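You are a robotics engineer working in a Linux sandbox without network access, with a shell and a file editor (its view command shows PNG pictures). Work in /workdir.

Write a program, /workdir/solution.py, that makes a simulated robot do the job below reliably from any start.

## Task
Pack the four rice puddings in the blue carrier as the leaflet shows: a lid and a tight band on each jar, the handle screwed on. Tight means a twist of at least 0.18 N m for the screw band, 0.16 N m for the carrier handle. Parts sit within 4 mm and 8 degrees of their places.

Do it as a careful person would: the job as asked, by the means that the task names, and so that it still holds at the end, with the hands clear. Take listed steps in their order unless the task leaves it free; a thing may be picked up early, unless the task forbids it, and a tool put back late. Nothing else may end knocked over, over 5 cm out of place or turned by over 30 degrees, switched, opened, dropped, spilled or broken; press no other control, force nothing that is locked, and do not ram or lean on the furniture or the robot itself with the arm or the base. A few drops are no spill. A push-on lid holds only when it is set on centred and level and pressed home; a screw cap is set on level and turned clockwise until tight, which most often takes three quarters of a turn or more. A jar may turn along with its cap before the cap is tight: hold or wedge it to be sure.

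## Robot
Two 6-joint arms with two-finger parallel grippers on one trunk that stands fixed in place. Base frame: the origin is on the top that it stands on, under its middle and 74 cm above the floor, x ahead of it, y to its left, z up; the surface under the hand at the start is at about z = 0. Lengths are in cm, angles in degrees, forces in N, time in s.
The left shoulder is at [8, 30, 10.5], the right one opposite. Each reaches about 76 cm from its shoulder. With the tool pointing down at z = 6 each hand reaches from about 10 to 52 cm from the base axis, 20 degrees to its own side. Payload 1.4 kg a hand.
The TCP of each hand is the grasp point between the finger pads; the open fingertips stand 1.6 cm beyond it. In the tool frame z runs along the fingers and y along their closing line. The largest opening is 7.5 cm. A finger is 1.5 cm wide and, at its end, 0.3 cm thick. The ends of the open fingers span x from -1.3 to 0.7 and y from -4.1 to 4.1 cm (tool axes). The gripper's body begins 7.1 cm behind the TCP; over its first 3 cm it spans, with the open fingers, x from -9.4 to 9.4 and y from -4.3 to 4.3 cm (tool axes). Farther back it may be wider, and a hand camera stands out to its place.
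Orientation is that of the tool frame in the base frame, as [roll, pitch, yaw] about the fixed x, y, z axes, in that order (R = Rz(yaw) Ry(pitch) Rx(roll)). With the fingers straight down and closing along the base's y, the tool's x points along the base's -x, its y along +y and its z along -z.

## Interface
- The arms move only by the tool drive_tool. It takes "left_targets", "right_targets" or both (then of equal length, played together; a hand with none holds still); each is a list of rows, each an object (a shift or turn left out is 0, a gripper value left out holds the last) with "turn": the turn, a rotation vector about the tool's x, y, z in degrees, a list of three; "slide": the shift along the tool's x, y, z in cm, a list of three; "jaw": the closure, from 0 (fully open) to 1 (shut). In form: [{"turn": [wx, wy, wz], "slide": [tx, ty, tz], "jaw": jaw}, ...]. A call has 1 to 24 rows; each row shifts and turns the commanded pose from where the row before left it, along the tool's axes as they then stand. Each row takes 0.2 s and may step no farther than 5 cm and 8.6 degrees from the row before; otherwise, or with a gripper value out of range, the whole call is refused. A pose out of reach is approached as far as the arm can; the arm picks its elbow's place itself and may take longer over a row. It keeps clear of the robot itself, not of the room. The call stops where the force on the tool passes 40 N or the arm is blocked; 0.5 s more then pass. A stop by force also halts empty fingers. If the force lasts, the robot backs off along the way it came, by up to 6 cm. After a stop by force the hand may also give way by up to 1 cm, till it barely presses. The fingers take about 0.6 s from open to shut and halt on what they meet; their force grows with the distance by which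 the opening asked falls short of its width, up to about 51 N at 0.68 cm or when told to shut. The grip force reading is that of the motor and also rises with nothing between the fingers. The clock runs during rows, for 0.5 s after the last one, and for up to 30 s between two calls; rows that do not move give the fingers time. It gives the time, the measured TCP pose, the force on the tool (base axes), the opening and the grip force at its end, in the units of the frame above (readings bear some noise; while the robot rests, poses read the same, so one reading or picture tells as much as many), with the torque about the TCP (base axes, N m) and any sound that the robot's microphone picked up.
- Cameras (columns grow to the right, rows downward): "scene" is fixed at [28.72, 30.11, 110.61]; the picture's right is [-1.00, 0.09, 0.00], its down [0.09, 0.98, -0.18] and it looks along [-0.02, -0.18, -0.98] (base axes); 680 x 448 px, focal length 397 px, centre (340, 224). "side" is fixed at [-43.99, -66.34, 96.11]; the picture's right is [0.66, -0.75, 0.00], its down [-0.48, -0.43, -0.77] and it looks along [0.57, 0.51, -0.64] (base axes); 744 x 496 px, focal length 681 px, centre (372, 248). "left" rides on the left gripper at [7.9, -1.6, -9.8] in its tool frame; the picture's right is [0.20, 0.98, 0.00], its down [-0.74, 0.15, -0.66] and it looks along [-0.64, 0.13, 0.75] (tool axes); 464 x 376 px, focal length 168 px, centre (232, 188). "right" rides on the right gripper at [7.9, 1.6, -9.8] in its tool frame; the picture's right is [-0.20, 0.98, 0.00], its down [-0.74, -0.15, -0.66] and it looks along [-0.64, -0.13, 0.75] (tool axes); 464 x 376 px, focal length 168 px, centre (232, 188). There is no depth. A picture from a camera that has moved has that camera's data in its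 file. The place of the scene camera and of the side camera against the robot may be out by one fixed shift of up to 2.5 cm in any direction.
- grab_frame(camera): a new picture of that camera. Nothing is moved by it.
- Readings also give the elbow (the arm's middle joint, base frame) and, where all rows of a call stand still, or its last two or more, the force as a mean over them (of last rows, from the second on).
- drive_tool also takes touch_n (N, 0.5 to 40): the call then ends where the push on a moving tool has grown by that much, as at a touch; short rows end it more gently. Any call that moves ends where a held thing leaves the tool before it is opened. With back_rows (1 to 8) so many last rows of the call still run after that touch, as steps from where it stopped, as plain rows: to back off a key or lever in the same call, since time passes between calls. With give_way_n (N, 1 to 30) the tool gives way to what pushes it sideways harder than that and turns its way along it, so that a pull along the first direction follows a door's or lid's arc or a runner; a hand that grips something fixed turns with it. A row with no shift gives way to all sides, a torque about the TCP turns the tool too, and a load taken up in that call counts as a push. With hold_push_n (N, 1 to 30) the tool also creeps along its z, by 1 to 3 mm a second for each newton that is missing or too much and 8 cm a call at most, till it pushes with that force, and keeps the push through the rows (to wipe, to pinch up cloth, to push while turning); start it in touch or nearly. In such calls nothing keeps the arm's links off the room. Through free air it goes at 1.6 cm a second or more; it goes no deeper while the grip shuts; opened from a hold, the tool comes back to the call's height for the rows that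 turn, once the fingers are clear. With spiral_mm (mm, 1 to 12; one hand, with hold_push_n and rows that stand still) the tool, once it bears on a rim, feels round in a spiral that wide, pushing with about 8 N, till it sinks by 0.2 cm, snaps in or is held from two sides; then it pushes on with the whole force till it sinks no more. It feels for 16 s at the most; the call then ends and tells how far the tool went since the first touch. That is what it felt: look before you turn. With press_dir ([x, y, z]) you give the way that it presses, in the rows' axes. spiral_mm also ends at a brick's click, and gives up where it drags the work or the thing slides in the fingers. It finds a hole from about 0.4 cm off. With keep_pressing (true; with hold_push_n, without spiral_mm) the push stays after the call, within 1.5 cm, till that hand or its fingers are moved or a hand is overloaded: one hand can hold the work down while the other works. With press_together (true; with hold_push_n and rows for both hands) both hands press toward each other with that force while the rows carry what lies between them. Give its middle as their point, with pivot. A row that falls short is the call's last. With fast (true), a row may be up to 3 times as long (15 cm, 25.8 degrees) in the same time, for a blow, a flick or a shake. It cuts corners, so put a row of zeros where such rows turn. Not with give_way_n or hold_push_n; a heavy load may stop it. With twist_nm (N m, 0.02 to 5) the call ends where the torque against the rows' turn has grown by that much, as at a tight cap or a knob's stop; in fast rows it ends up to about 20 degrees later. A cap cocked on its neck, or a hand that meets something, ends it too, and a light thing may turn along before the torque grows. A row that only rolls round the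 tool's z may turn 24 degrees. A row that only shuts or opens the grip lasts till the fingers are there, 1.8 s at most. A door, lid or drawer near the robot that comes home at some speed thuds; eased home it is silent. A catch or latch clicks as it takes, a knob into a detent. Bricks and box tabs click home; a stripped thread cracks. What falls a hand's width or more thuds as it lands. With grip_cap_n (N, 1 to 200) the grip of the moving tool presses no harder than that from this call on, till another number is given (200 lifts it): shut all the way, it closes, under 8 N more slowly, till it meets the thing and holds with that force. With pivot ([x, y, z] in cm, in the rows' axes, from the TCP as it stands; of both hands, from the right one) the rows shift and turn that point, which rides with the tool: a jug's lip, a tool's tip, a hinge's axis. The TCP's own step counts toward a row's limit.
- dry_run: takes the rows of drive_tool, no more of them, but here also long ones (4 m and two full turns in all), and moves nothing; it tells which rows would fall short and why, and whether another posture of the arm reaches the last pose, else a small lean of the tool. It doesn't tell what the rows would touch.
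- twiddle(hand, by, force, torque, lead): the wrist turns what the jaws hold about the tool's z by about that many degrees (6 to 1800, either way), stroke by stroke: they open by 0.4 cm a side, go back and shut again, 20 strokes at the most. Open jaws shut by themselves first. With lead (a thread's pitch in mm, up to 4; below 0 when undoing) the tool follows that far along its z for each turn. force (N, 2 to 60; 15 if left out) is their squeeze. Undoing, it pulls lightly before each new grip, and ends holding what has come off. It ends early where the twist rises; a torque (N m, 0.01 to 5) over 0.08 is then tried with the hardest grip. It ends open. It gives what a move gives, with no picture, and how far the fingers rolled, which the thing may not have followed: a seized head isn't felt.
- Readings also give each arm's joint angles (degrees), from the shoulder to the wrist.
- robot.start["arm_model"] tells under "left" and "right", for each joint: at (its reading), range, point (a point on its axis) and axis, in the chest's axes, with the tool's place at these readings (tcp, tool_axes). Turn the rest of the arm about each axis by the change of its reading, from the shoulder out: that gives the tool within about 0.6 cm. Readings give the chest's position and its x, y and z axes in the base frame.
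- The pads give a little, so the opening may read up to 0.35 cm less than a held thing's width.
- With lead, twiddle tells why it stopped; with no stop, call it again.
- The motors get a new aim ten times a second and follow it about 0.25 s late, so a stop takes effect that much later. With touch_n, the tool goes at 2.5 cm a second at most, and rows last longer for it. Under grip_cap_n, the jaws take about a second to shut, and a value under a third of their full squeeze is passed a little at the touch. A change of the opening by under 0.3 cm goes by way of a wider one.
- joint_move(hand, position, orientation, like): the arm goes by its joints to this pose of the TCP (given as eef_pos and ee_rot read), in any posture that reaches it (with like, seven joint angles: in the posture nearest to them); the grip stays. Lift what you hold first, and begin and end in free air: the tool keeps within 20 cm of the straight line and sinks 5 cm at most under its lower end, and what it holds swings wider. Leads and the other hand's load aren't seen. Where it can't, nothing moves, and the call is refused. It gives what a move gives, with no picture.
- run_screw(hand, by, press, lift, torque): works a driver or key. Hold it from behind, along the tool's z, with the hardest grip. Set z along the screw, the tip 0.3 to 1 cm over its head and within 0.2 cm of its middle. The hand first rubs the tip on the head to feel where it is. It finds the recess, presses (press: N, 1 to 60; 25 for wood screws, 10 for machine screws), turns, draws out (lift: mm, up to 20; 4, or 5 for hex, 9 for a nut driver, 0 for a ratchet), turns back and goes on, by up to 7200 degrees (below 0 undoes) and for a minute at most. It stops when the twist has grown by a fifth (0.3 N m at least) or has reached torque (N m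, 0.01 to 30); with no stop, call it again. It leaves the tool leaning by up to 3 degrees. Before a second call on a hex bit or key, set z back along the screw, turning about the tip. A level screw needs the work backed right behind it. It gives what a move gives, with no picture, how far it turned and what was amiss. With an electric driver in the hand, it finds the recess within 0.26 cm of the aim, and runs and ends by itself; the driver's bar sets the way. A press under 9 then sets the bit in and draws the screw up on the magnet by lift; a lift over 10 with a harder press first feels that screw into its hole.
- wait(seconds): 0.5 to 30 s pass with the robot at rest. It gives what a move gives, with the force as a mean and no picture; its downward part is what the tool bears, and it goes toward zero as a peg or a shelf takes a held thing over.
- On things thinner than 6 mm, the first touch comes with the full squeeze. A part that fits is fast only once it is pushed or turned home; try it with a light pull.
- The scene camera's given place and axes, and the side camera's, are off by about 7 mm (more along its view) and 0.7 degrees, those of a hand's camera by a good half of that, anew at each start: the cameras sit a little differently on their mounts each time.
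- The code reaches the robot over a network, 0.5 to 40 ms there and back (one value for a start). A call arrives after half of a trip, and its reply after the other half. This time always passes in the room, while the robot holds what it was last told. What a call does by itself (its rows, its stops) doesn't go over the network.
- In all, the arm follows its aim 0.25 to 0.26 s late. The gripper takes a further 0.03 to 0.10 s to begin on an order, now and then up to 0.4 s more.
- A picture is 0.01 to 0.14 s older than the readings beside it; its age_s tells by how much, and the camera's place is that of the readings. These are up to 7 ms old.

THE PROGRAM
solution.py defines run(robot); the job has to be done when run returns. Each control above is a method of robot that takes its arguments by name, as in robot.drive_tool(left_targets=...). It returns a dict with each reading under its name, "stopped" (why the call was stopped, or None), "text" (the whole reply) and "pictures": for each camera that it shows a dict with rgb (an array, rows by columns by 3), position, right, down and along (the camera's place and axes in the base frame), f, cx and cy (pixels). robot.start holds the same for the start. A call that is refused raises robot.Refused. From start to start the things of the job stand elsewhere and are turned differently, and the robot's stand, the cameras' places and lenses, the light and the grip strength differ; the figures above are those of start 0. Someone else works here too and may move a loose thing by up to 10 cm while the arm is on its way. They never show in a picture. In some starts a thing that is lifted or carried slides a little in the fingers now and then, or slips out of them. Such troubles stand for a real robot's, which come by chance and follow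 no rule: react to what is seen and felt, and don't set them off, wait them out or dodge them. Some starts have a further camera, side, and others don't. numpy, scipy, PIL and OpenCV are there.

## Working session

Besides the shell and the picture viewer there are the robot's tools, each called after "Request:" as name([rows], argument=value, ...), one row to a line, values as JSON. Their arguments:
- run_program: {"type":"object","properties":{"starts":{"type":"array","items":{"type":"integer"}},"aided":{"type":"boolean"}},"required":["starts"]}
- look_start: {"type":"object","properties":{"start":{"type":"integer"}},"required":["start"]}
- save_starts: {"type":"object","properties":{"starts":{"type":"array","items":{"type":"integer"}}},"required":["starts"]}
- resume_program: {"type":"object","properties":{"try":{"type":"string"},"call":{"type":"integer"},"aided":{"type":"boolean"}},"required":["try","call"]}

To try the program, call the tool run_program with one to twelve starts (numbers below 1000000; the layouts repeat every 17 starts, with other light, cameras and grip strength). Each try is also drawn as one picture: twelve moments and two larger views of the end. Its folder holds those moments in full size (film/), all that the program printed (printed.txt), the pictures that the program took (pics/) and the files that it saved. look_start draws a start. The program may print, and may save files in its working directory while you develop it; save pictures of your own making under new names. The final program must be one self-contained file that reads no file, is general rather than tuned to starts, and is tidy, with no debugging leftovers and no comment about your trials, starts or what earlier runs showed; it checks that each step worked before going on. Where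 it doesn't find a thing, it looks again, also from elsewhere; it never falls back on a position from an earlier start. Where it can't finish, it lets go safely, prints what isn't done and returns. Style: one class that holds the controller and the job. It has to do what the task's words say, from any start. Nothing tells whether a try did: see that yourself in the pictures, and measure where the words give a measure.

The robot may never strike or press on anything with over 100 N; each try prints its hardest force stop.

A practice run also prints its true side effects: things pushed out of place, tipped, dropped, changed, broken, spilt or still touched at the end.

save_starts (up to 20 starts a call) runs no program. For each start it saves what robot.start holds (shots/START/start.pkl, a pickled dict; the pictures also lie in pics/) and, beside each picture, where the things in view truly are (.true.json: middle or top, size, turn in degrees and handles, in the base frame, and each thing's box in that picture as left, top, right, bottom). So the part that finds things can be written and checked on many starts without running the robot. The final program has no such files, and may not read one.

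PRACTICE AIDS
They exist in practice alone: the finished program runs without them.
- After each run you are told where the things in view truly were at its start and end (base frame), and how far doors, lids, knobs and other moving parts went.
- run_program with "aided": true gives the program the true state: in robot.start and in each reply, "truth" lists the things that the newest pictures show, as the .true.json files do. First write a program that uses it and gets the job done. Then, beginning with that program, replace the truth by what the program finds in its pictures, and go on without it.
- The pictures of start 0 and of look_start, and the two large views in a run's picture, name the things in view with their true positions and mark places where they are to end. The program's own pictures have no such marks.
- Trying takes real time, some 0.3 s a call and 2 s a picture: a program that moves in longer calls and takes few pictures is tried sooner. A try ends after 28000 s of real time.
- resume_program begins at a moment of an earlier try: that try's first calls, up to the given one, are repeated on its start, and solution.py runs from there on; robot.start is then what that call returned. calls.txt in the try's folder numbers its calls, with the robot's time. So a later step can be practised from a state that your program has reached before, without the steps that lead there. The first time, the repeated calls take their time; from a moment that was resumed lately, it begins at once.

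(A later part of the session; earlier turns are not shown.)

Request:
run_program(starts=[17,25,28,20,22,18,29,30], aided=true)

```text
start 17: the program ran to its end; ended at 824 s after 519 calls; force stops 0; side effects: none; picture: runs/015_start17/film.png
truly, at the start (base frame, cm): jar carrier middle [30.3, 11.9, 2.0], turned 25.0 degrees; pudding jar middle [21.5, 51.1, 4.3], turned 44.0 degrees; pudding jar lid middle [45.8, -11.0, 2.1], turned 97.0 degrees; pudding jar middle [41.8, 41.2, 4.3], turned 89.0 degrees; pudding jar lid middle [43.7, -23.9, 2.1], turned 23.0 degrees; pudding jar middle [32.7, 53.4, 4.3], turned 130.0 degrees; pudding jar lid middle [48.0, 9.4, 1.1], turned 31.0 degrees; pudding jar middle [38.8, 31.4, 4.3], turned 103.0 degrees; pudding jar lid middle [20.6, -6.1, 1.8], turned -106.0 degrees; screw band middle [35.2, -6.1, 1.8], turned 111.0 degrees; screw band middle [53.9, -14.0, 0.8], turned -3.0 degrees; screw band middle [29.4, -23.3, 1.8], turned -87.0 degrees; screw band middle [16.1, -20.0, 0.8], turned 177.0 degrees; carrier handle middle [36.1, -38.2, 1.7], turned 2.0 degrees; pudding board middle [33.4, 43.4, 0.5], turned -112.0 degrees; lid board middle [35.5, -16.0, 1.0], turned -90.0 degrees
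truly, at the end (base frame, cm): jar carrier middle [30.3, 11.8, 2.0], turned 25.0 degrees; pudding jar middle [32.6, 18.0, 4.3], turned -64.0 degrees; pudding jar lid middle [24.2, 14.0, 8.1], turned 142.0 degrees; pudding jar middle [24.2, 14.1, 4.3], turned 25.0 degrees; pudding jar lid middle [28.1, 5.7, 8.1], turned 70.0 degrees; pudding jar middle [36.4, 9.6, 4.3], turned 26.0 degrees; pudding jar lid middle [32.5, 18.0, 8.1], turned 52.0 degrees; pudding jar middle [28.0, 5.7, 4.3], turned 26.0 degrees; pudding jar lid middle [36.4, 9.6, 8.1], turned -65.0 degrees; screw band middle [28.0, 5.7, 7.4], turned 50.0 degrees; screw band middle [36.4, 9.6, 7.4], turned -63.0 degrees; screw band middle [24.2, 14.1, 7.4], turned 159.0 degrees; screw band middle [32.6, 18.0, 7.4], turned 177.0 degrees; carrier handle middle [30.3, 11.8, 8.9], turned 178.0 degrees; napkin middle [34.4, -48.0, 2.0], its own corners [[37.2, -40.1, 0.1], [42.2, -48.4, 0.1], [32.9, -59.1, 0.1], [26.0, -52.5, 0.1]], 27% lying open; pudding board middle [33.4, 43.4, 0.5], turned -112.0 degrees
real 846 cpu 41

start 25: the program ran to its end; ended at 940 s after 586 calls; force stops 0; side effects: none; picture: runs/015_start25/film.png
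truly, at the start (base frame, cm): jar carrier middle [22.8, 13.6, 2.0], turned 91.0 degrees; pudding jar middle [14.4, 32.9, 3.9], turned 106.0 degrees; pudding jar lid middle [35.5, -22.7, 2.1], turned 115.0 degrees; pudding jar middle [30.8, 33.6, 4.3], turned 148.0 degrees; pudding jar lid middle [42.6, -28.3, 2.1], turned -111.0 degrees; pudding jar middle [16.8, 52.9, 4.3], turned 101.0 degrees; pudding jar lid middle [38.3, -2.0, 1.7], turned 0.0 degrees; pudding jar middle [39.0, 22.4, 3.3], turned 144.0 degrees; pudding jar lid middle [29.6, -13.7, 2.1], turned 169.0 degrees; screw band middle [48.6, -13.5, 0.8], turned -19.0 degrees; screw band middle [37.5, 4.5, 0.8], turned 12.0 degrees; screw band middle [22.4, -30.6, 1.4], turned -180.0 degrees; screw band middle [11.6, -8.1, 0.8], turned 153.0 degrees; carrier handle middle [35.3, -37.6, 1.7], turned -180.0 degrees; pudding board middle [30.5, 42.0, 0.5], turned -90.0 degrees; lid board middle [30.5, -16.0, 1.0], turned -90.0 degrees
truly, at the end (base frame, cm): jar carrier middle [22.8, 13.6, 2.0], turned 91.0 degrees; pudding jar middle [18.1, 18.2, 4.3], turned 93.0 degrees; pudding jar lid middle [18.1, 18.1, 8.1], turned 179.0 degrees; pudding jar middle [27.3, 18.4, 4.3], turned -179.0 degrees; pudding jar lid middle [18.2, 8.9, 8.1], turned -30.0 degrees; pudding jar middle [27.4, 9.2, 4.3], turned 2.0 degrees; pudding jar lid middle [27.3, 18.4, 8.1], turned -29.0 degrees; pudding jar middle [18.2, 8.9, 4.3], turned 92.0 degrees; pudding jar lid middle [27.5, 9.1, 8.1], turned -157.0 degrees; screw band middle [18.1, 18.2, 7.4], turned -57.0 degrees; screw band middle [27.4, 9.2, 7.4], turned -55.0 degrees; screw band middle [18.2, 8.9, 7.4], turned -157.0 degrees; screw band middle [27.3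, 18.4, 7.4], turned 108.0 degrees; carrier handle middle [22.8, 13.6, 8.9], turned 46.0 degrees; napkin middle [29.5, -48.1, 1.9], its own corners [[32.5, -40.0, 0.1], [37.3, -48.4, 0.1], [27.9, -59.1, 0.1], [21.0, -52.7, 0.1]], 27% lying open; pudding board middle [30.5, 42.0, 0.5], turned -90.0 degrees
Looking again: there is no way to set the jar down as it is held.
real 983 cpu 66

start 28: the program ran to its end; ended at 862 s after 532 calls; force stops 0; side effects: none; picture: runs/015_start28/film.png
truly, at the start (base frame, cm): jar carrier middle [35.5, 3.0, 2.0], turned -90.0 degrees; pudding jar middle [20.7, 11.4, 3.3], turned -116.0 degrees; pudding jar lid middle [48.9, -13.2, 2.1], turned -19.0 degrees; pudding jar middle [29.6, 46.9, 3.9], turned 93.0 degrees; pudding jar lid middle [55.3, -24.5, 1.1], turned 129.0 degrees; pudding jar middle [18.7, 37.2, 3.8], turned 144.0 degrees; pudding jar lid middle [39.1, -13.1, 2.1], turned 66.0 degrees; pudding jar middle [30.3, 23.6, 4.3], turned 8.0 degrees; pudding jar lid middle [17.4, -9.8, 1.1], turned -64.0 degrees; screw band middle [33.2, -30.4, 1.8], turned 60.0 degrees; screw band middle [15.6, -21.8, 0.8], turned -147.0 degrees; screw band middle [30.6, -15.3, 1.8], turned 88.0 degrees; screw band middle [24.2, -36.5, 1.8], turned -53.0 degrees; carrier handle middle [41.3, -47.1, 1.7], turned 4.0 degrees; pudding board middle [35.5, 32.0, 0.5], turned -90.0 degrees; lid board middle [35.5, -26.0, 1.0], turned -90.0 degrees
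truly, at the end (base frame, cm): jar carrier middle [35.5, 3.0, 2.0], turned -90.0 degrees; pudding jar middle [30.9, 7.6, 4.3], turned -89.0 degrees; pudding jar lid middle [40.1, 7.6, 8.1], turned 8.0 degrees; pudding jar middle [40.1, 7.6, 4.3], turned 88.0 degrees; pudding jar lid middle [40.1, -1.7, 8.1], turned 155.0 degrees; pudding jar middle [30.8, -1.6, 4.3], turned 90.0 degrees; pudding jar lid middle [30.8, -1.6, 8.1], turned 86.0 degrees; pudding jar middle [40.1, -1.6, 4.3], turned 1.0 degrees; pudding jar lid middle [30.8, 7.6, 8.1], turned -35.0 degrees; screw band middle [40.1, -1.6, 7.4], turned -9.0 degrees; screw band middle [40.1, 7.6, 7.4], turned -146.0 degrees; screw band middle [30.8, -1.6, 7.4], turned 5.0 degrees; screw band middle [30.9, 7.6, 7.4], turned -25.0 degrees; carrier handle middle [35.5, 3.0, 8.9], turned -151.0 degrees; pudding board middle [35.5, 32.0, 0.5], turned -90.0 degrees; lid board middle [35.5, -26.0, 1.0], turned -90.0 degrees
real 849 cpu 40

start 20: the program ran to its end; ended at 889 s after 561 calls; force stops 0; side effects: none; picture: runs/015_start20/film.png
truly, at the start (base frame, cm): jar carrier middle [36.7, 3.5, 2.0], turned -97.0 degrees; pudding jar middle [47.2, 31.4, 4.3], turned -89.0 degrees; pudding jar lid middle [39.0, -15.0, 2.1], turned -167.0 degrees; pudding jar middle [28.7, 43.8, 4.3], turned -26.0 degrees; pudding jar lid middle [33.8, -22.3, 2.1], turned 54.0 degrees; pudding jar middle [38.3, 18.7, 4.1], turned 39.0 degrees; pudding jar lid middle [34.6, -31.3, 2.1], turned 69.0 degrees; pudding jar middle [48.6, 43.1, 4.3], turned -42.0 degrees; pudding jar lid middle [21.9, -4.8, 1.1], turned -179.0 degrees; screw band middle [47.8, -27.0, 1.8], turned -171.0 degrees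; screw band middle [44.5, -40.0, 1.8], turned 111.0 degrees; screw band middle [26.3, -37.1, 1.8], turned 122.0 degrees; screw band middle [24.7, -26.5, 1.8], turned 86.0 degrees; carrier handle middle [16.3, -18.6, 1.6], turned 175.0 degrees; pudding board middle [34.3, 33.3, 0.5], turned -94.0 degrees; lid board middle [35.1, -27.3, 1.0], turned -94.0 degrees
truly, at the end (base frame, cm): jar carrier middle [36.7, 3.5, 2.0], turned -97.0 degrees; pudding jar middle [40.7, -1.7, 4.3], turned -95.0 degrees; pudding jar lid middle [41.9, 7.5, 8.1], turned -136.0 degrees; pudding jar middle [31.5, -0.5, 4.3], turned -96.0 degrees; pudding jar lid middle [40.6, -1.7, 8.1], turned 76.0 degrees; pudding jar middle [32.7, 8.7, 4.3], turned 83.0 degrees; pudding jar lid middle [32.7, 8.7, 8.1], turned 103.0 degrees; pudding jar middle [41.9, 7.5, 4.3], turned -98.0 degrees; pudding jar lid middle [31.5, -0.5, 8.1], turned -161.0 degrees; screw band middle [40.7, -1.7, 7.4], turned 103.0 degrees; screw band middle [31.5, -0.5, 7.4], turned 81.0 degrees; screw band middle [32.7, 8.7, 7.4], turned 65.0 degrees; screw band middle [41.9, 7.5, 7.4], turned 66.0 degrees; carrier handle middle [36.7, 3.5, 8.9], turned 15.0 degrees; pudding board middle [34.3, 33.3, 0.5], turned -94.0 degrees; lid board middle [35.1, -27.3, 1.0], turned -94.0 degrees
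Looking again: the lid is not where it was.
real 880 cpu 44

start 22: the program ran to its end; ended at 808 s after 504 calls; force stops 0; side effects: none; picture: runs/015_start22/film.png
truly, at the start (base frame, cm): jar carrier middle [41.1, 11.8, 2.0], turned 7.0 degrees; pudding jar middle [36.3, 39.5, 4.3], turned -9.0 degrees; pudding jar lid middle [29.3, -31.3, 1.1], turned -154.0 degrees; pudding jar middle [22.2, 46.9, 4.3], turned 172.0 degrees; pudding jar lid middle [37.2, -4.0, 2.1], turned 61.0 degrees; pudding jar middle [22.0, 38.9, 4.3], turned -123.0 degrees; pudding jar lid middle [15.7, 7.9, 1.1], turned 165.0 degrees; pudding jar middle [17.1, 29.7, 3.9], turned -153.0 degrees; pudding jar lid middle [21.2, -0.2, 1.1], turned 164.0 degrees; screw band middle [55.5, -13.9, 0.8], turned -117.0 degrees; screw band middle [24.9, 9.3, 0.8], turned -164.0 degrees; screw band middle [16.0, -11.7, 0.8], turned -159.0 degrees; screw band middle [34.9, -13.1, 1.8], turned 78.0 degrees; carrier handle middle [27.4, -4.3, 7.1], turned 179.0 degrees; pudding board middle [34.7, 39.0, 0.5], turned -99.0 degrees; lid board middle [35.5, -16.0, 1.0], turned -90.0 degrees
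truly, at the end (base frame, cm): jar carrier middle [41.1, 11.8, 2.0], turned 7.0 degrees; pudding jar middle [46.2, 7.7, 4.3], turned 7.0 degrees; pudding jar lid middle [46.2, 7.7, 8.1], turned -135.0 degrees; pudding jar middle [45.1, 16.9, 4.3], turned 98.0 degrees; pudding jar lid middle [35.9, 15.8, 8.1], turned 84.0 degrees; pudding jar middle [37.0, 6.7, 4.3], turned -84.0 degrees; pudding jar lid middle [37.1, 6.7, 8.1], turned -163.0 degrees; pudding jar middle [35.9, 15.9, 4.3], turned -83.0 degrees; pudding jar lid middle [45.0, 16.9, 8.1], turned 177.0 degrees; screw band middle [46.2, 7.7, 7.4], turned 150.0 degrees; screw band middle [45.1, 16.9, 7.4], turned 121.0 degrees; screw band middle [37.0, 6.7, 7.4], turned 141.0 degrees; screw band middle [35.9, 15.9, 7.4], turned -30.0 degrees; carrier handle middle [41.1, 11.8, 8.9], turned -140.0 degrees; napkin middle [34.5, -47.9, 2.1], its own corners [[37.2, -40.3, 0.1], [42.2, -48.4, 0.1], [32.9, -59.1, 0.1], [26.0, -52.7, 0.1]], 27% lying open; pudding board middle [34.7, 39.0, 0.5], turned -99.0 degrees
real 803 cpu 36

start 18: the program ran to its end; ended at 857 s after 553 calls; force stops 0; side effects: none; picture: runs/015_start18/film.png
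truly, at the start (base frame, cm): jar carrier middle [40.5, 5.9, 2.0], turned 8.0 degrees; pudding jar middle [35.6, 44.1, 4.3], turned 66.0 degrees; pudding jar lid middle [48.4, -9.5, 1.1], turned -29.0 degrees; pudding jar middle [18.2, 21.3, 3.8], turned 98.0 degrees; pudding jar lid middle [18.4, 0.1, 1.1], turned 30.0 degrees; pudding jar middle [19.9, 32.6, 4.0], turned 55.0 degrees; pudding jar lid middle [39.9, -42.5, 1.1], turned -117.0 degrees; pudding jar middle [51.4, 38.6, 4.0], turned -16.0 degrees; pudding jar lid middle [30.7, -10.4, 1.1], turned 92.0 degrees; screw band middle [46.0, -26.0, 1.8], turned 90.0 degrees; screw band middle [38.9, -12.2, 1.6], turned 172.0 degrees; screw band middle [54.4, -24.1, 0.8], turned 113.0 degrees; screw band middle [23.4, -34.9, 1.8], turned -115.0 degrees; carrier handle middle [22.2, -10.2, 6.1], turned -152.0 degrees; pudding board middle [35.6, 33.0, 0.5], turned -93.0 degrees; lid board middle [35.5, -26.0, 1.0], turned -90.0 degrees
truly, at the end (base frame, cm): jar carrier middle [40.4, 5.9, 2.0], turned 8.0 degrees; pudding jar middle [45.7, 2.0, 4.3], turned 9.0 degrees; pudding jar lid middle [45.6, 1.9, 8.1], turned -7.0 degrees; pudding jar middle [44.4, 11.0, 4.3], turned 8.0 degrees; pudding jar lid middle [35.2, 9.8, 8.1], turned 70.0 degrees; pudding jar middle [35.2, 9.9, 4.3], turned 8.0 degrees; pudding jar lid middle [36.5, 0.6, 8.1], turned -55.0 degrees; pudding jar middle [36.5, 0.7, 4.3], turned -83.0 degrees; pudding jar lid middle [44.4, 11.0, 8.1], turned 138.0 degrees; screw band middle [35.2, 9.9, 7.4], turned 36.0 degrees; screw band middle [36.5, 0.7, 7.4], turned 33.0 degrees; screw band middle [45.7, 2.0, 7.4], turned 48.0 degrees; screw band middle [44.4, 11.0, 7.4], turned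 -106.0 degrees; carrier handle middle [40.4, 5.9, 8.9], turned -110.0 degrees; pudding board middle [35.6, 33.0, 0.5], turned -93.0 degrees; napkin middle [34.5, -57.9, 2.1], its own corners [[37.2, -50.3, 0.1], [42.2, -58.4, 0.1], [32.9, -69.1, 0.1], [26.0, -62.7, 0.1]], 27% lying open
real 871 cpu 39

start 29: the program ran to its end; ended at 824 s after 515 calls; force stops 0; side effects: none; picture: runs/015_start29/film.png
truly, at the start (base frame, cm): jar carrier middle [39.7, 4.6, 2.0], turned -175.0 degrees; pudding jar middle [26.3, 27.4, 4.3], turned -24.0 degrees; pudding jar lid middle [31.2, -10.2, 1.1], turned 6.0 degrees; pudding jar middle [28.1, 45.1, 4.3], turned -90.0 degrees; pudding jar lid middle [15.6, 4.6, 1.1], turned 122.0 degrees; pudding jar middle [40.6, 36.2, 4.3], turned -53.0 degrees; pudding jar lid middle [16.3, -15.3, 1.1], turned -138.0 degrees; pudding jar middle [45.1, 47.1, 3.9], turned -119.0 degrees; pudding jar lid middle [28.5, -35.9, 2.1], turned -99.0 degrees; screw band middle [34.5, -26.6, 1.8], turned 91.0 degrees; screw band middle [44.2, -40.8, 1.4], turned -146.0 degrees; screw band middle [19.6, -5.7, 0.8], turned 53.0 degrees; screw band middle [41.3, -18.1, 1.8], turned 13.0 degrees; carrier handle middle [36.0, -43.7, 6.1], turned 32.0 degrees; pudding board middle [36.5, 32.2, 0.5], turned -91.0 degrees; lid board middle [35.5, -26.0, 1.0], turned -90.0 degrees
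truly, at the end (base frame, cm): jar carrier middle [39.7, 4.6, 2.0], turned -175.0 degrees; pudding jar middle [34.7, 8.7, 4.3], turned 6.0 degrees; pudding jar lid middle [35.4, -0.4, 8.1], turned 10.0 degrees; pudding jar middle [35.5, -0.4, 4.3], turned -85.0 degrees; pudding jar lid middle [34.7, 8.7, 8.1], turned 152.0 degrees; pudding jar middle [43.9, 9.6, 4.3], turned -83.0 degrees; pudding jar lid middle [43.9, 9.6, 8.1], turned -81.0 degrees; pudding jar middle [44.7, 0.5, 4.3], turned -174.0 degrees; pudding jar lid middle [44.7, 0.5, 8.1], turned -47.0 degrees; screw band middle [34.7, 8.7, 7.4], turned 40.0 degrees; screw band middle [44.7, 0.5, 7.4], turned -176.0 degrees; screw band middle [43.9, 9.6, 7.4], turned 3.0 degrees; screw band middle [35.5, -0.4, 7.4], turned -56.0 degrees; carrier handle middle [39.7, 4.6, 8.9], turned 111.0 degrees; pudding board middle [36.5, 32.2, 0.5], turned -91.0 degrees; napkin middle [34.5, -57.9, 2.1], its own corners [[37.2, -50.3, 0.1], [42.2, -58.4, 0.1], [32.9, -69.1, 0.1], [26.0, -62.7, 0.1]], 27% lying open
real 809 cpu 35

start 30: the program ran to its end; ended at 812 s after 511 calls; force stops 0; side effects: none; picture: runs/015_start30/film.png
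truly, at the start (base frame, cm): jar carrier middle [35.4, -8.1, 2.0], turned -91.0 degrees; pudding jar middle [31.6, 10.0, 4.3], turned 1.0 degrees; pudding jar lid middle [34.5, -53.1, 1.1], turned 2.0 degrees; pudding jar middle [52.1, 20.0, 3.8], turned 77.0 degrees; pudding jar lid middle [17.5, -31.1, 1.1], turned -20.0 degrees; pudding jar middle [41.1, 6.7, 3.9], turned -55.0 degrees; pudding jar lid middle [46.9, -27.6, 2.1], turned -128.0 degrees; pudding jar middle [20.2, 6.1, 3.3], turned -17.0 degrees; pudding jar lid middle [21.1, -19.4, 1.1], turned 171.0 degrees; screw band middle [48.8, -42.0, 1.8], turned 93.0 degrees; screw band middle [35.0, -27.0, 1.8], turned -154.0 degrees; screw band middle [32.0, -36.0, 1.8], turned 90.0 degrees; screw band middle [20.4, -43.6, 1.5], turned -69.0 degrees; carrier handle middle [41.9, -34.7, 7.1], turned -87.0 degrees; pudding board middle [35.5, 22.0, 0.5], turned -90.0 degrees; napkin middle [34.5, -67.9, 2.1], its own corners [[37.2, -60.3, 0.1], [42.2, -68.4, 0.1], [32.9, -79.1, 0.1], [26.0, -72.7, 0.1]], 27% lying open
truly, at the end (base frame, cm): jar carrier middle [35.4, -8.1, 2.0], turned -91.0 degrees; pudding jar middle [40.0, -3.5, 4.3], turned -1.0 degrees; pudding jar lid middle [39.8, -12.7, 8.1], turned 66.0 degrees; pudding jar middle [39.9, -12.7, 4.3], turned 0.0 degrees; pudding jar lid middle [40.0, -3.5, 8.1], turned -157.0 degrees; pudding jar middle [30.7, -12.6, 4.3], turned -90.0 degrees; pudding jar lid middle [30.9, -3.5, 8.1], turned -75.0 degrees; pudding jar middle [30.9, -3.4, 4.3], turned -88.0 degrees; pudding jar lid middle [30.7, -12.5, 8.1], turned -160.0 degrees; screw band middle [39.9, -12.7, 7.4], turned 25.0 degrees; screw band middle [30.7, -12.6, 7.4], turned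 155.0 degrees; screw band middle [40.0, -3.5, 7.4], turned 49.0 degrees; screw band middle [30.9, -3.4, 7.4], turned -121.0 degrees; carrier handle middle [35.4, -8.1, 8.9], turned -30.0 degrees; lid board middle [35.5, -36.0, 1.0], turned -90.0 degrees; pudding board middle [35.5, 22.0, 0.5], turned -90.0 degrees
real 855 cpu 39
```

```bash
cd /workdir; for r in runs/015_start*; do echo "== $r"; grep -E "SETBACK|lower False|NOT SEATED|UNFOUND|   !|dry|seat None" $r/log.txt | grep -v "twist\|Stopped" | cut -c1-170; done
```

```text
== runs/015_start17
 363 #270    ! ['stopped in row 7 (right hand): the torque grew by the amount asked; the commanded pose is now the measured one']
 372 #275    ! ['stopped in row 3 (right hand): the torque grew by the amount asked; the commanded pose is now the measured one']
 448 #317    ! ['stopped in row 17 (left hand): the torque grew by the amount asked; the commanded pose is now the measured one']
 454 #321    ! ['stopped in row 3 (left hand): the torque grew by the amount asked; the commanded pose is now the measured one']
 531 #369    ! ['stopped in row 8 (left hand): the torque grew by the amount asked; the commanded pose is now the measured one']
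 537 #373    ! ['stopped in row 4 (left hand): the torque grew by the amount asked; the commanded pose is now the measured one']
 604 #411    ! ['stopped in row 7 (left hand): the torque grew by the amount asked; the commanded pose is now the measured one']
 613 #415    ! ['stopped in row 3 (left hand): the torque grew by the amount asked; the commanded pose is now the measured one']
 615 #418 PICK handle right lean 85 cost 16.0 [ 34.26 -31.94   1.74] t87 seat None [ 29.82 -21.73   2.77] t90 [-21.  11.  25.  50.  -0.  67.]
 811 #509    ! ['stopped in row 13 (left hand): the torque grew by the amount asked; the commanded pose is now the measured one']
 818 #513    ! ['stopped in row 3 (left hand): the torque grew by the amount asked; the commanded pose is now the measured one']
== runs/015_start18
 197 #142    dry left hand would fall short: row 22, 23, 24 (row 22: the arm would meet the robot's body; short by 1.6 cm and 1.0 degrees; another posture of the arm r
 197 #143    dry left hand would fall short: row 22, 23, 24 (row 22: the arm would meet the robot's body; short by 1.1 cm and 1.0 degrees; another posture of the arm r
 197 #144    dry left hand would fall short: row 22, 23, 24 (row 22: the arm would meet the robot's body; short by 1.4 cm and 1.0 degrees; no clear posture reaches the
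 197 #145    dry left hand would fall short: row 22, 23, 24 (row 22: the arm would meet the robot's body; short by 1.2 cm and 1.0 degrees; no clear posture reaches the
 197 #146    dry left hand would fall short: row 22, 23, 24 (row 22: the arm would meet the robot's body; short by 1.1 cm and 1.0 degrees; no clear posture reaches the
 197 #147    dry left hand would fall short: row 22, 23, 24 (row 22: the arm would meet the robot's body; short by 0.8 cm and 1.0 degrees; no clear posture reaches the
 197 #148    dry left hand would fall short: row 20, 21 (row 20: the arm would meet the robot's body; short by 2.1 cm and 0.0 degrees; another posture of the arm reach
 197 #149    dry left hand would fall short: row 22, 23 (row 22: the arm would meet the robot's body; short by 2.0 cm and 0.0 degrees; another posture of the arm reach
 197 #150    dry left hand would fall short: row 23, 24 (row 23: the arm would meet the robot's body; short by 1.9 cm and 0.0 degrees; another posture of the arm reach
 197 #151    dry left hand would fall short: row 21, 22 (row 21: the arm would meet the robot's body; short by 2.1 cm and 0.0 degrees; another posture of the arm reach
 197 #152    dry left hand would fall short: row 23, 24 (row 23: the arm would meet the robot's body; short by 2.0 cm and 0.0 degrees; another posture of the arm reach
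 197 #153    dry left hand would fall short: row 23, 24 (row 23: the arm would meet the robot's body; short by 2.1 cm and 0.0 degrees; another posture of the arm reach
 197 #153 PICK jar left lean -40 cost 7.9 [19.85 33.08  0.8 ] t15 seat None [16.  9.  0.] t0 [ 34.  11.  35.  72. -15.  -8.]
 422 #315    ! ['stopped in row 3 (right hand): the torque grew by the amount asked; the commanded pose is now the measured one']
 426 #319    ! ['stopped in row 3 (right hand): the torque grew by the amount asked; the commanded pose is now the measured one']
 501 #363    ! ['stopped in row 7 (left hand): the torque grew by the amount asked; the commanded pose is now the measured one']
 507 #367    ! ['stopped in row 4 (left hand): the torque grew by the amount asked; the commanded pose is now the measured one']
 588 #414    ! ['stopped in row 3 (left hand): the torque grew by the amount asked; the commanded pose is now the measured one']
 592 #418    ! ['stopped in row 3 (left hand): the torque grew by the amount asked; the commanded pose is now the measured one']
 670 #463    ! ['stopped in row 13 (left hand): the torque grew by the amount asked; the commanded pose is now the measured one']
 676 #467    ! ['stopped in row 3 (left hand): the torque grew by the amount asked; the commanded pose is now the measured one']
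 845 #543    ! ['stopped in row 3 (left hand): the torque grew by the amount asked; the commanded pose is now the measured one']
 850 #547    ! ['stopped in row 2 (left hand): the torque grew by the amount asked; the commanded pose is now the measured one']
== runs/015_start20
 267 #212 SETBACK RuntimeError('the lid is not where it was')
 410 #318    ! ['stopped in row 6 (right hand): the torque grew by the amount asked; the commanded pose is now the measured one']
 420 #323    ! ['stopped in row 3 (right hand): the torque grew by the amount asked; the commanded pose is now the measured one']
 496 #367    ! ['stopped in row 3 (right hand): the torque grew by the amount asked; the commanded pose is now the measured one']
 500 #371    ! ['stopped in row 3 (right hand): the torque grew by the amount asked; the commanded pose is now the measured one']
 584 #414    ! ['stopped in row 14 (right hand): the torque grew by the amount asked; the commanded pose is now the measured one']
 591 #418    ! ['stopped in row 3 (right hand): the torque grew by the amount asked; the commanded pose is now the measured one']
 667 #460    ! ['stopped in row 6 (left hand): the torque grew by the amount asked; the commanded pose is now the measured one']
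 673 #464    ! ['stopped in row 3 (left hand): the torque grew by the amount asked; the commanded pose is now the measured one']
 676 #467 PICK handle left lean -65 cost 6.9 [ 14.36 -24.71   1.57] t88 seat None [16.  6.  0.] t0 [-77.  38. -15.  44.  -8.  17.]
 873 #551    ! ['stopped in row 20 (left hand): the torque grew by the amount asked; the commanded pose is now the measured one']
 882 #555    ! ['stopped in row 3 (left hand): the torque grew by the amount asked; the commanded pose is now the measured one']
== runs/015_start22
 380 #277    ! ['stopped in row 7 (left hand): the torque grew by the amount asked; the commanded pose is now the measured one']
 391 #283    ! ['stopped in row 2 (left hand): the torque grew by the amount asked; the commanded pose is now the measured one']
 463 #324    ! ['stopped in row 3 (left hand): the torque grew by the amount asked; the commanded pose is now the measured one']
 468 #328    ! ['stopped in row 3 (left hand): the torque grew by the amount asked; the commanded pose is now the measured one']
 534 #367    ! ['stopped in row 7 (left hand): the torque grew by the amount asked; the commanded pose is now the measured one']
 543 #371    ! ['stopped in row 3 (left hand): the torque grew by the amount asked; the commanded pose is now the measured one']
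 620 #418    ! ['stopped in row 21 (left hand): the torque grew by the amount asked; the commanded pose is now the measured one']
 628 #422    ! ['stopped in row 3 (left hand): the torque grew by the amount asked; the commanded pose is now the measured one']
 794 #494    ! ['stopped in row 15 (left hand): the torque grew by the amount asked; the commanded pose is now the measured one']
 802 #498    ! ['stopped in row 3 (left hand): the torque grew by the amount asked; the commanded pose is now the measured one']
== runs/015_start25
 182 #139 PICK jar left lean -50 cost 16.3 [15.23 33.12  0.8 ] t14 seat None [22. 45.  1.] t0 [21. 14. 36. 78. -4.  5.]
 199 #148 SETBACK RuntimeError('there is no way to set the jar down as it is held')
 467 #335    ! ['stopped in row 4 (right hand): the torque grew by the amount asked; the commanded pose is now the measured one']
 472 #339    ! ['stopped in row 4 (right hand): the torque grew by the amount asked; the commanded pose is now the measured one']
 544 #380    ! ['stopped in row 11 (right hand): the torque grew by the amount asked; the commanded pose is now the measured one']
 550 #384    ! ['stopped in row 3 (right hand): the torque grew by the amount asked; the commanded pose is now the measured one']
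 587 #405   lower False
 645 #437    ! ['stopped in row 3 (left hand): the torque grew by the amount asked; the commanded pose is now the measured one']
 650 #441    ! ['stopped in row 3 (left hand): the torque grew by the amount asked; the commanded pose is now the measured one']
 725 #484    ! ['stopped in row 9 (left hand): the torque grew by the amount asked; the commanded pose is now the measured one']
 731 #488    ! ['stopped in row 2 (left hand): the torque grew by the amount asked; the commanded pose is now the measured one']
 734 #491 PICK handle right lean 100 cost 19.0 [ 35.68 -31.24   1.48] t87 seat None [ 21.94 -17.9    2.77] t90 [-11.  23.  10.  70. -13.  79.]
 928 #576    ! ['stopped in row 4 (left hand): the torque grew by the amount asked; the commanded pose is now the measured one']
 933 #580    ! ['stopped in row 3 (left hand): the torque grew by the amount asked; the commanded pose is now the measured one']
== runs/015_start28
 366 #277    ! ['stopped in row 6 (right hand): the torque grew by the amount asked; the commanded pose is now the measured one']
 375 #282    ! ['stopped in row 3 (right hand): the torque grew by the amount asked; the commanded pose is now the measured one']
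 450 #325    ! ['stopped in row 4 (right hand): the torque grew by the amount asked; the commanded pose is now the measured one']
 455 #329    ! ['stopped in row 3 (right hand): the torque grew by the amount asked; the commanded pose is now the measured one']
 530 #369    ! ['stopped in row 8 (right hand): the torque grew by the amount asked; the commanded pose is now the measured one']
 536 #373    ! ['stopped in row 3 (right hand): the torque grew by the amount asked; the commanded pose is now the measured one']
 632 #422    ! ['stopped in row 3 (left hand): the torque grew by the amount asked; the commanded pose is now the measured one']
 637 #426    ! ['stopped in row 3 (left hand): the torque grew by the amount asked; the commanded pose is now the measured one']
 640 #429 PICK handle right lean 100 cost 15.0 [ 40.74 -40.52   1.8 ] t87 seat None [ 30.84 -27.6    2.77] t90 [-21.  37. -13.  72. -19.  65.]
 847 #522    ! ['stopped in row 6 (right hand): the torque grew by the amount asked; the commanded pose is now the measured one']
 853 #526    ! ['stopped in row 3 (right hand): the torque grew by the amount asked; the commanded pose is now the measured one']
== runs/015_start29
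 384 #281    ! ['stopped in row 6 (right hand): the torque grew by the amount asked; the commanded pose is now the measured one']
 394 #285    ! ['stopped in row 3 (right hand): the torque grew by the amount asked; the commanded pose is now the measured one']
 462 #324    ! ['stopped in row 7 (left hand): the torque grew by the amount asked; the commanded pose is now the measured one']
 472 #329    ! ['stopped in row 2 (left hand): the torque grew by the amount asked; the commanded pose is now the measured one']
 546 #374    ! ['stopped in row 7 (left hand): the torque grew by the amount asked; the commanded pose is now the measured one']
 552 #378    ! ['stopped in row 3 (left hand): the torque grew by the amount asked; the commanded pose is now the measured one']
 630 #423    ! ['stopped in row 9 (right hand): the torque grew by the amount asked; the commanded pose is now the measured one']
 637 #428    ! ['stopped in row 3 (right hand): the torque grew by the amount asked; the commanded pose is now the measured one']
 811 #505    ! ['stopped in row 12 (left hand): the torque grew by the amount asked; the commanded pose is now the measured one']
 817 #509    ! ['stopped in row 3 (left hand): the torque grew by the amount asked; the commanded pose is now the measured one']
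== runs/015_start30
 281 #218    dry right hand would fall short: row 24 (row 24: the arm would meet the robot's body; short by 2.2 cm and 0.0 degrees; no clear posture reaches the last p
 281 #219    dry right hand would fall short: row 24 (row 24: the arm would meet the robot's body; short by 2.2 cm and 0.0 degrees; no clear posture reaches the last p
 281 #220    dry right hand would fall short: row 24 (row 24: the arm would meet the robot's body; short by 2.3 cm and 0.0 degrees; no clear posture reaches the last p
 281 #221    dry right hand would fall short: row 24 (row 24: the arm would meet the robot's body; short by 2.3 cm and 0.0 degrees; no clear posture reaches the last p
 281 #222    dry right hand would fall short: row 23, 24 (row 23: the arm would meet the robot's body; short by 0.3 cm and 0.0 degrees; no clear posture reaches the la
 281 #223    dry right hand would fall short: row 23, 24 (row 23: the arm would meet the robot's body; short by 0.3 cm and 0.0 degrees; no clear posture reaches the la
 281 #224    dry right hand would fall short: row 12, 13 (row 12: the arm would meet the robot's body; short by 0.9 cm and 1.0 degrees; no clear posture reaches the la
 281 #225    dry right hand would fall short: row 14, 15 (row 14: the arm would meet the robot's body; short by 1.0 cm and 1.0 degrees; no clear posture reaches the la
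 281 #226    dry right hand would fall short: row 16, 17 (row 16: the arm would meet the robot's body; short by 1.2 cm and 1.0 degrees; no clear posture reaches the la
 281 #227    dry right hand would fall short: row 13, 14 (row 13: the arm would meet the robot's body; short by 1.6 cm and 0.0 degrees; no clear posture reaches the la
 281 #228    dry right hand would fall short: row 15, 16 (row 15: the arm would meet the robot's body; short by 1.6 cm and 0.0 degrees; no clear posture reaches the la
 281 #229    dry right hand would fall short: row 15, 16 (row 15: the arm would meet the robot's body; short by 1.7 cm and 0.0 degrees; no clear posture reaches the la
 281 #230    dry right hand would fall short: row 24 (row 24: the arm would meet the robot's body; short by 1.5 cm and 0.0 degrees; no clear posture reaches the last p
 281 #231    dry right hand would fall short: row 24 (row 24: the arm would meet the robot's body; short by 1.6 cm and 0.0 degrees; no clear posture reaches the last p
 281 #232    dry right hand would fall short: row 24 (row 24: the arm would meet the robot's body; short by 1.5 cm and 0.0 degrees; no clear posture reaches the last p
 281 #233    dry right hand would fall short: row 24 (row 24: the arm would meet the robot's body; short by 1.7 cm and 0.0 degrees; no clear posture reaches the last p
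 281 #234    dry right hand would fall short: row 24 (row 24: the arm would meet the robot's body; short by 1.6 cm and 0.0 degrees; no clear posture reaches the last p
 281 #235    dry right hand would fall short: row 24 (row 24: the arm would meet the robot's body; short by 1.7 cm and 0.0 degrees; no clear posture reaches the last p
 281 #236    dry right hand would fall short: row 19 (row 19: the arm would meet the robot's body; short by 1.9 cm and 0.0 degrees; no clear posture reaches the last p
 281 #237    dry right hand would fall short: row 20 (row 20: the arm would meet the robot's body; short by 2.0 cm and 0.0 degrees; no clear posture reaches the last p
 281 #238    dry right hand would fall short: row 21 (row 21: the arm would meet the robot's body; short by 1.7 cm and 0.0 degrees; no clear posture reaches the last p
 281 #239    dry right hand would fall short: row 20 (row 20: the arm would meet the robot's body; short by 2.1 cm and 0.0 degrees; no clear posture reaches the last p
 281 #240    dry right hand would fall short: row 21 (row 21: the arm would meet the robot's body; short by 1.7 cm and 0.0 degrees; no clear posture reaches the last p
 281 #241    dry right hand would fall short: row 23 (row 23: the arm would meet the robot's body; short by 1.8 cm and 0.0 degrees; no clear posture reaches the last p
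 281 #242    dry right hand would fall short: row 13, 14 (row 13: the arm would meet the robot's body; short by 1.7 cm and 1.0 degrees; no clear posture reaches the la
 281 #243    dry right hand would fall short: row 15, 16 (row 15: the arm would meet the robot's body; short by 1.8 cm and 1.0 degrees; no clear posture reaches the la
 281 #244    dry right hand would fall short: row 17, 18 (row 17: the arm would meet the robot's body; short by 2.0 cm and 1.0 degrees; no clear posture reaches the la
 281 #245    dry right hand would fall short: row 13, 14, 15 (row 13: the arm would meet the robot's body; short by 1.0 cm and 0.0 degrees; no clear posture reaches th
 281 #246    dry right hand would fall short: row 15, 16, 17 (row 15: the arm would meet the robot's body; short by 1.0 cm and 0.0 degrees; no clear posture reaches th
 281 #247    dry right hand would fall short: row 14, 15, 16 (row 14: the arm would meet the robot's body; short by 0.8 cm and 0.0 degrees; no clear posture reaches th
 378 #301    ! ['stopped in row 6 (right hand): the torque grew by the amount asked; the commanded pose is now the measured one']
 388 #305    ! ['stopped in row 3 (right hand): the torque grew by the amount asked; the commanded pose is now the measured one']
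 462 #342    ! ['stopped in row 6 (right hand): the torque grew by the amount asked; the commanded pose is now the measured one']
 471 #346    ! ['stopped in row 3 (right hand): the torque grew by the amount asked; the commanded pose is now the measured one']
 538 #384    ! ['stopped in row 7 (right hand): the torque grew by the amount asked; the commanded pose is now the measured one']
 548 #388    ! ['stopped in row 4 (right hand): the torque grew by the amount asked; the commanded pose is now the measured one']
 579 #406   lower False
 626 #432    ! ['stopped in row 7 (right hand): the torque grew by the amount asked; the commanded pose is now the measured one']
 636 #437    ! ['stopped in row 3 (right hand): the torque grew by the amount asked; the commanded pose is now the measured one']
 794 #501    ! ['stopped in row 5 (right hand): the torque grew by the amount asked; the commanded pose is now the measured one']
 802 #505    ! ['stopped in row 2 (right hand): the torque grew by the amount asked; the commanded pose is now the measured one']
```

```bash
cd /workdir && grep -n -B25 -A12 "SETBACK" runs/015_start25/log.txt | cut -c1-190
```

```text
17- 148 #111   hold 0.79 n273 [-0.17 -0.    0.02] [-0.2  0.8 -0.3] gap 5.14 tilt 1.7 TRUE d[0.06 0.08 0.06] z8.5 tilt 1 yaw -180.0
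18- 148 #111   carrier 0.74 n420 [-0.06 -0.04 -0.03] 0.3 [([22.8, 13.6, 2.0], 91.0)]
19- 150 #112     low cmd 2.60 [-0.18  0.16  2.41] F [0.5, -0.6, -1.5]
20- 151 #113     low cmd 2.10 [-0.08  0.04  1.91] F [-0.5, 1.1, -3.7]
21- 152 #114     low cmd 1.00 [-0.05  0.03  1.06] F [0.1, 0.2, -1.3]
22- 154 #115     low cmd 0.40 [0.03 0.   0.58] F [0.2, -0.3, -0.8]
23- 155 #116     low cmd -0.45 [ 0.01  0.02 -0.07] F [0.0, -0.2, 2.6]
24- 155 #116   lower True
25- 158 #119   measure jar 0.72 n270 [-0.09  0.05 -0.07] tilt 0.6 TRUE d[0.04 0.07 0.07] z4.3 tilt 0 yaw -179.0
26- 158 #119 PICK jar left lean 20 cost 3.0 [39.08 22.7  -0.03] t0 seat 0 [18.44  9.2   1.  ] t0 [-10.   9.  24.  40. -12.  25.]
27- 160 #122   measure jar 0.68 n268 [-0.07  0.07 -0.03] tilt 0.1 TRUE d[0.05 0.01 0.05] z3.3 tilt 0 yaw 144.0
28- 166 #126   grip 5.19 44.1 [0.06 0.06 0.16]
29- 171 #130   hold 0.78 n275 [ 0.04 -0.02 -0.24] [-0.2  0.2 -0.3] gap 5.19 tilt 1.4 TRUE d[-0.08 -0.05 -0.08] z8.4 tilt 2 yaw 92.0
30- 171 #130   carrier 0.69 n528 [ 0.01  0.04 -0.01] 0.3 [([22.8, 13.6, 2.0], 91.0)]
31- 174 #131     low cmd 2.60 [-0.03  0.15  2.47] F [0.2, -0.1, -0.9]
32- 175 #132     low cmd 2.10 [-0.04  0.12  1.98] F [-0.7, -1.0, -1.7]
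33- 176 #133     low cmd 1.98 [-0.01  0.06  1.93] F [-0.2, 1.4, -1.8]
34- 177 #134     low cmd 1.00 [ 0.05 -0.    1.03] F [0.5, 1.2, -1.3]
35- 178 #135     low cmd 0.40 [0.01 0.01 0.32] F [-0.6, -0.5, -1.3]
36- 179 #136     low cmd -0.45 [ 0.02 -0.01  0.07] F [0.1, -0.4, 6.0]
37- 179 #136   lower True
38- 182 #139   measure jar 0.75 n270 [ 0.   -0.03 -0.05] tilt 0.4 TRUE d[-0.01  0.01  0.05] z4.3 tilt 0 yaw 92.0
39- 182 #139 PICK jar left lean -50 cost 16.3 [15.23 33.12  0.8 ] t14 seat None [22. 45.  1.] t0 [21. 14. 36. 78. -4.  5.]
40- 189 #142   measure jar 0.64 n252 [-0.04 -0.08 -0.03] tilt 13.4 TRUE d[-0.01  0.16 -0.08] z3.9 tilt 14 yaw 106.0
41- 198 #147   grip 5.17 43.2 [ 0.13 -0.1  -0.09]
42: 199 #148 SETBACK RuntimeError('there is no way to set the jar down as it is held')
43- 205 #152   hold 0.63 n356 [-0.82  0.01 -0.06] [-0.1  7.1 -1. ] gap 5.17 tilt 3.8 TRUE d[-0.33  0.61  0.23] z7.7 tilt 11 yaw -161.0
44- 208 #153     low cmd 1.60 [-0.07  0.22  1.42] F [-1.5, 1.5, -2.3]
45- 209 #154     low cmd 1.10 [-0.15  0.09  1.07] F [0.1, 0.9, -2.3]
46- 210 #155     low cmd 1.07 [-0.11  0.09  0.97] F [-1.3, 0.8, -1.9]
47- 211 #156     low cmd 0.97 [-0.08  0.15  0.92] F [0.4, 0.6, -2.3]
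48- 213 #157     low cmd -0.45 [ 0.04 -0.14 -0.07] F [0.5, -0.1, 0.3]
49- 213 #157   lower True
50- 254 #195   carrier 0.75 n2946 [-0.02 -0.03  0.  ] -0.3 [([22.8, 13.6, 2.0], 91.0)]
51- 254 #195   measure jar 0.71 n872 [-0.04 -0.12  0.01] tilt 1.2 TRUE d[ 0.01  0.19 -0.01] z4.3 tilt 0 yaw 1.0
52- 254 #195   measure jar 0.73 n509 [ 0.05 -0.1  -0.02] tilt 0.6 TRUE d[-0.01  0.05  0.02] z4.3 tilt 0 yaw 92.0
53- 254 #195   measure jar 0.71 n868 [-0.03 -0.08 -0.09] tilt 0.6 TRUE d[-0.01  0.17  0.09] z4.3 tilt 0 yaw -179.0
54- 254 #195 STOCK bo(30,42 t0 0.83) bo(31,-16 t0 0.81) ha(36,-31 t87 0.75) ja(22,37 t0 0.69) li(43,-28 t0 0.86) li(36,-22 t0 0.86) li(38,-2 t25 0.85) li(30,-13 t0 0.83) ba(38,5 t0 0.84) ba(
```

```bash
cd /workdir && for r in runs/013_start*; do if grep -q slipped $r/log.txt; then echo "== $r"; grep -B4 -A1 "slipped" $r/log.txt | cut -c1-170; fi; done | head -80; echo; for r in runs/01[45]_start*; do echo -n "$r: "; grep -E "  hold" $r/log.txt | python -c "
import sys,re
out=[]
for l in sys.stdin:
    m=re.search(r'\[(.*?)\]',l); v=list(map(float,m.group(1).split()))
    if abs(v[2])>.55 or abs(v[0])>.6: out.append(l.split()[0]+':'+str(v))
print(' '.join(out))"; done
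```

```text
== runs/013_start0
 235 #179 PICK lid right lean 26 cost 0.1 [ 41.94 -23.59   1.  ] seat 1 [22.1  14.43  7.  ] [11.  7. 27. 24. -3.  3.]
 238 #182   measure lid 0.78 n79 [-0.11  0.13  0.01] tilt 0.0 TRUE d[-0.35 -0.21 -0.  ] z2.1 tilt 0 yaw 24.0
 243 #186   grip 1.28 16.2 [0.01 0.02 0.01]
 248 #189    ! ['stopped in row 12 (right hand): the held thing left the tool; the commanded pose is now the measured one']
 248 #189 SETBACK RuntimeError('the lid has slipped out')
 283 #225   carrier 0.65 n889 [-0.02  0.01  0.01] -0.1 [([30.3, 11.9, 2.0], 25.0)]
== runs/013_start12
 334 #230 PICK jar left lean 20 cost 1.8 [27.92 24.1   1.01] seat 1 [34.42  8.58  1.  ] [-14. -18.  46.  41.  -3.  11.]
 348 #233   measure jar 0.66 n232 [0.06 0.02 0.02] tilt 0.1 TRUE d[-0.22 -0.07 -0.03] z4.3 tilt 0 yaw -23.0
 352 #236   grip 5.17 43.4 [-0.03  0.07 -0.02]
 356 #239    ! ['stopped in row 9 (left hand): the held thing left the tool; the commanded pose is now the measured one']
 356 #239 SETBACK RuntimeError('the jar has slipped out')
 392 #275   carrier 0.73 n1363 [-0.01 -0.01  0.02] 0.0 [([39.7, 4.5, 2.0], -174.0)]
== runs/013_start15
 184 #139 PICK jar left lean 45 cost 3.9 [49.72 41.29  1.09] seat 3 [32.99 21.29  1.  ] [ 14.  35. -16.  53.  -3.  11.]
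 190 #144   measure jar 0.71 n197 [-0.06  0.24 -0.  ] tilt 28.1 TRUE d[ 0.24 -0.22  0.  ] z4.0 tilt 23 yaw -92.0
 195 #147   grip 5.19 41.6 [ 0.08 -0.13  0.21]
 199 #150    ! ['stopped in row 8 (left hand): the held thing left the tool; the commanded pose is now the measured one']
 199 #150 SETBACK RuntimeError('the jar has slipped out')
 235 #186   carrier 0.82 n1184 [ 0.03 -0.16  0.  ] 0.2 [([36.5, 15.9, 2.0], -98.0)]
== runs/013_start2
 140 #101 PICK jar left lean 20 cost 0.9 [36.49 29.53  0.98] seat 2 [45.45 14.31  1.  ] [  0.   2.  29.  41. -10.  33.]
 143 #104   measure jar 0.65 n243 [-0.03 -0.01  0.02] tilt 0.1 TRUE d[ 0.12  0.05 -0.  ] z4.3 tilt 0 yaw 57.0
 147 #107   grip 5.16 44.4 [ 0.19 -0.09  0.09]
 151 #110    ! ['stopped in row 9 (left hand): the held thing left the tool; the commanded pose is now the measured one']
 151 #110 SETBACK RuntimeError('the jar has slipped out')
 188 #146   carrier 0.81 n2043 [-0.03 -0.03  0.02] -0.0 [([40.6, 10.7, 2.0], -12.0)]

runs/014_start0: 662:[4.72, 1.08, -0.37] 666:[-3.76, 1.34, 0.75]
runs/014_start10: 723:[1.08, -0.23, 0.1] 742:[1.1, -0.23, 0.11] 761:[1.2, -0.22, 0.07] 770:[1.46, -0.21, 0.15] 789:[1.15, -0.16, 0.11] 866:[0.77, -0.02, 0.01] 875:[0.94, -0.03, 0.04] 884:[0.91, -0.05, 0.01] 892:[1.07, -0.04, 0.02] 911:[1.15, -0.05, 0.03]
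runs/014_start11: 496:[-0.19, -0.04, -0.91] 776:[0.85, 0.03, -0.13]
runs/014_start15: 
runs/014_start2: 129:[0.28, -0.02, -1.99] 131:[0.27, -0.02, -1.96]
runs/014_start4: 691:[1.06, 0.13, 0.11] 700:[1.23, 0.1, 0.13] 708:[1.32, 0.08, -0.22] 717:[1.37, 0.02, -0.12] 726:[1.55, -0.01, -0.06] 731:[0.88, -0.02, -0.21] 736:[0.94, 0.01, -0.31]
runs/014_start6: 227:[0.0, 0.02, -0.67]
runs/014_start7: 
runs/014_start8: 699:[-0.69, 0.01, -0.03] 704:[-1.04, 0.11, -0.4] 710:[-0.83, 0.01, -0.21]
runs/014_start9: 
runs/015_start17: 152:[0.05, -0.0, -0.61]
runs/015_start18: 
runs/015_start20: 
runs/015_start22: 
runs/015_start25: 205:[-0.82, 0.01, -0.06]
runs/015_start28: 
runs/015_start29: 
runs/015_start30: 
```

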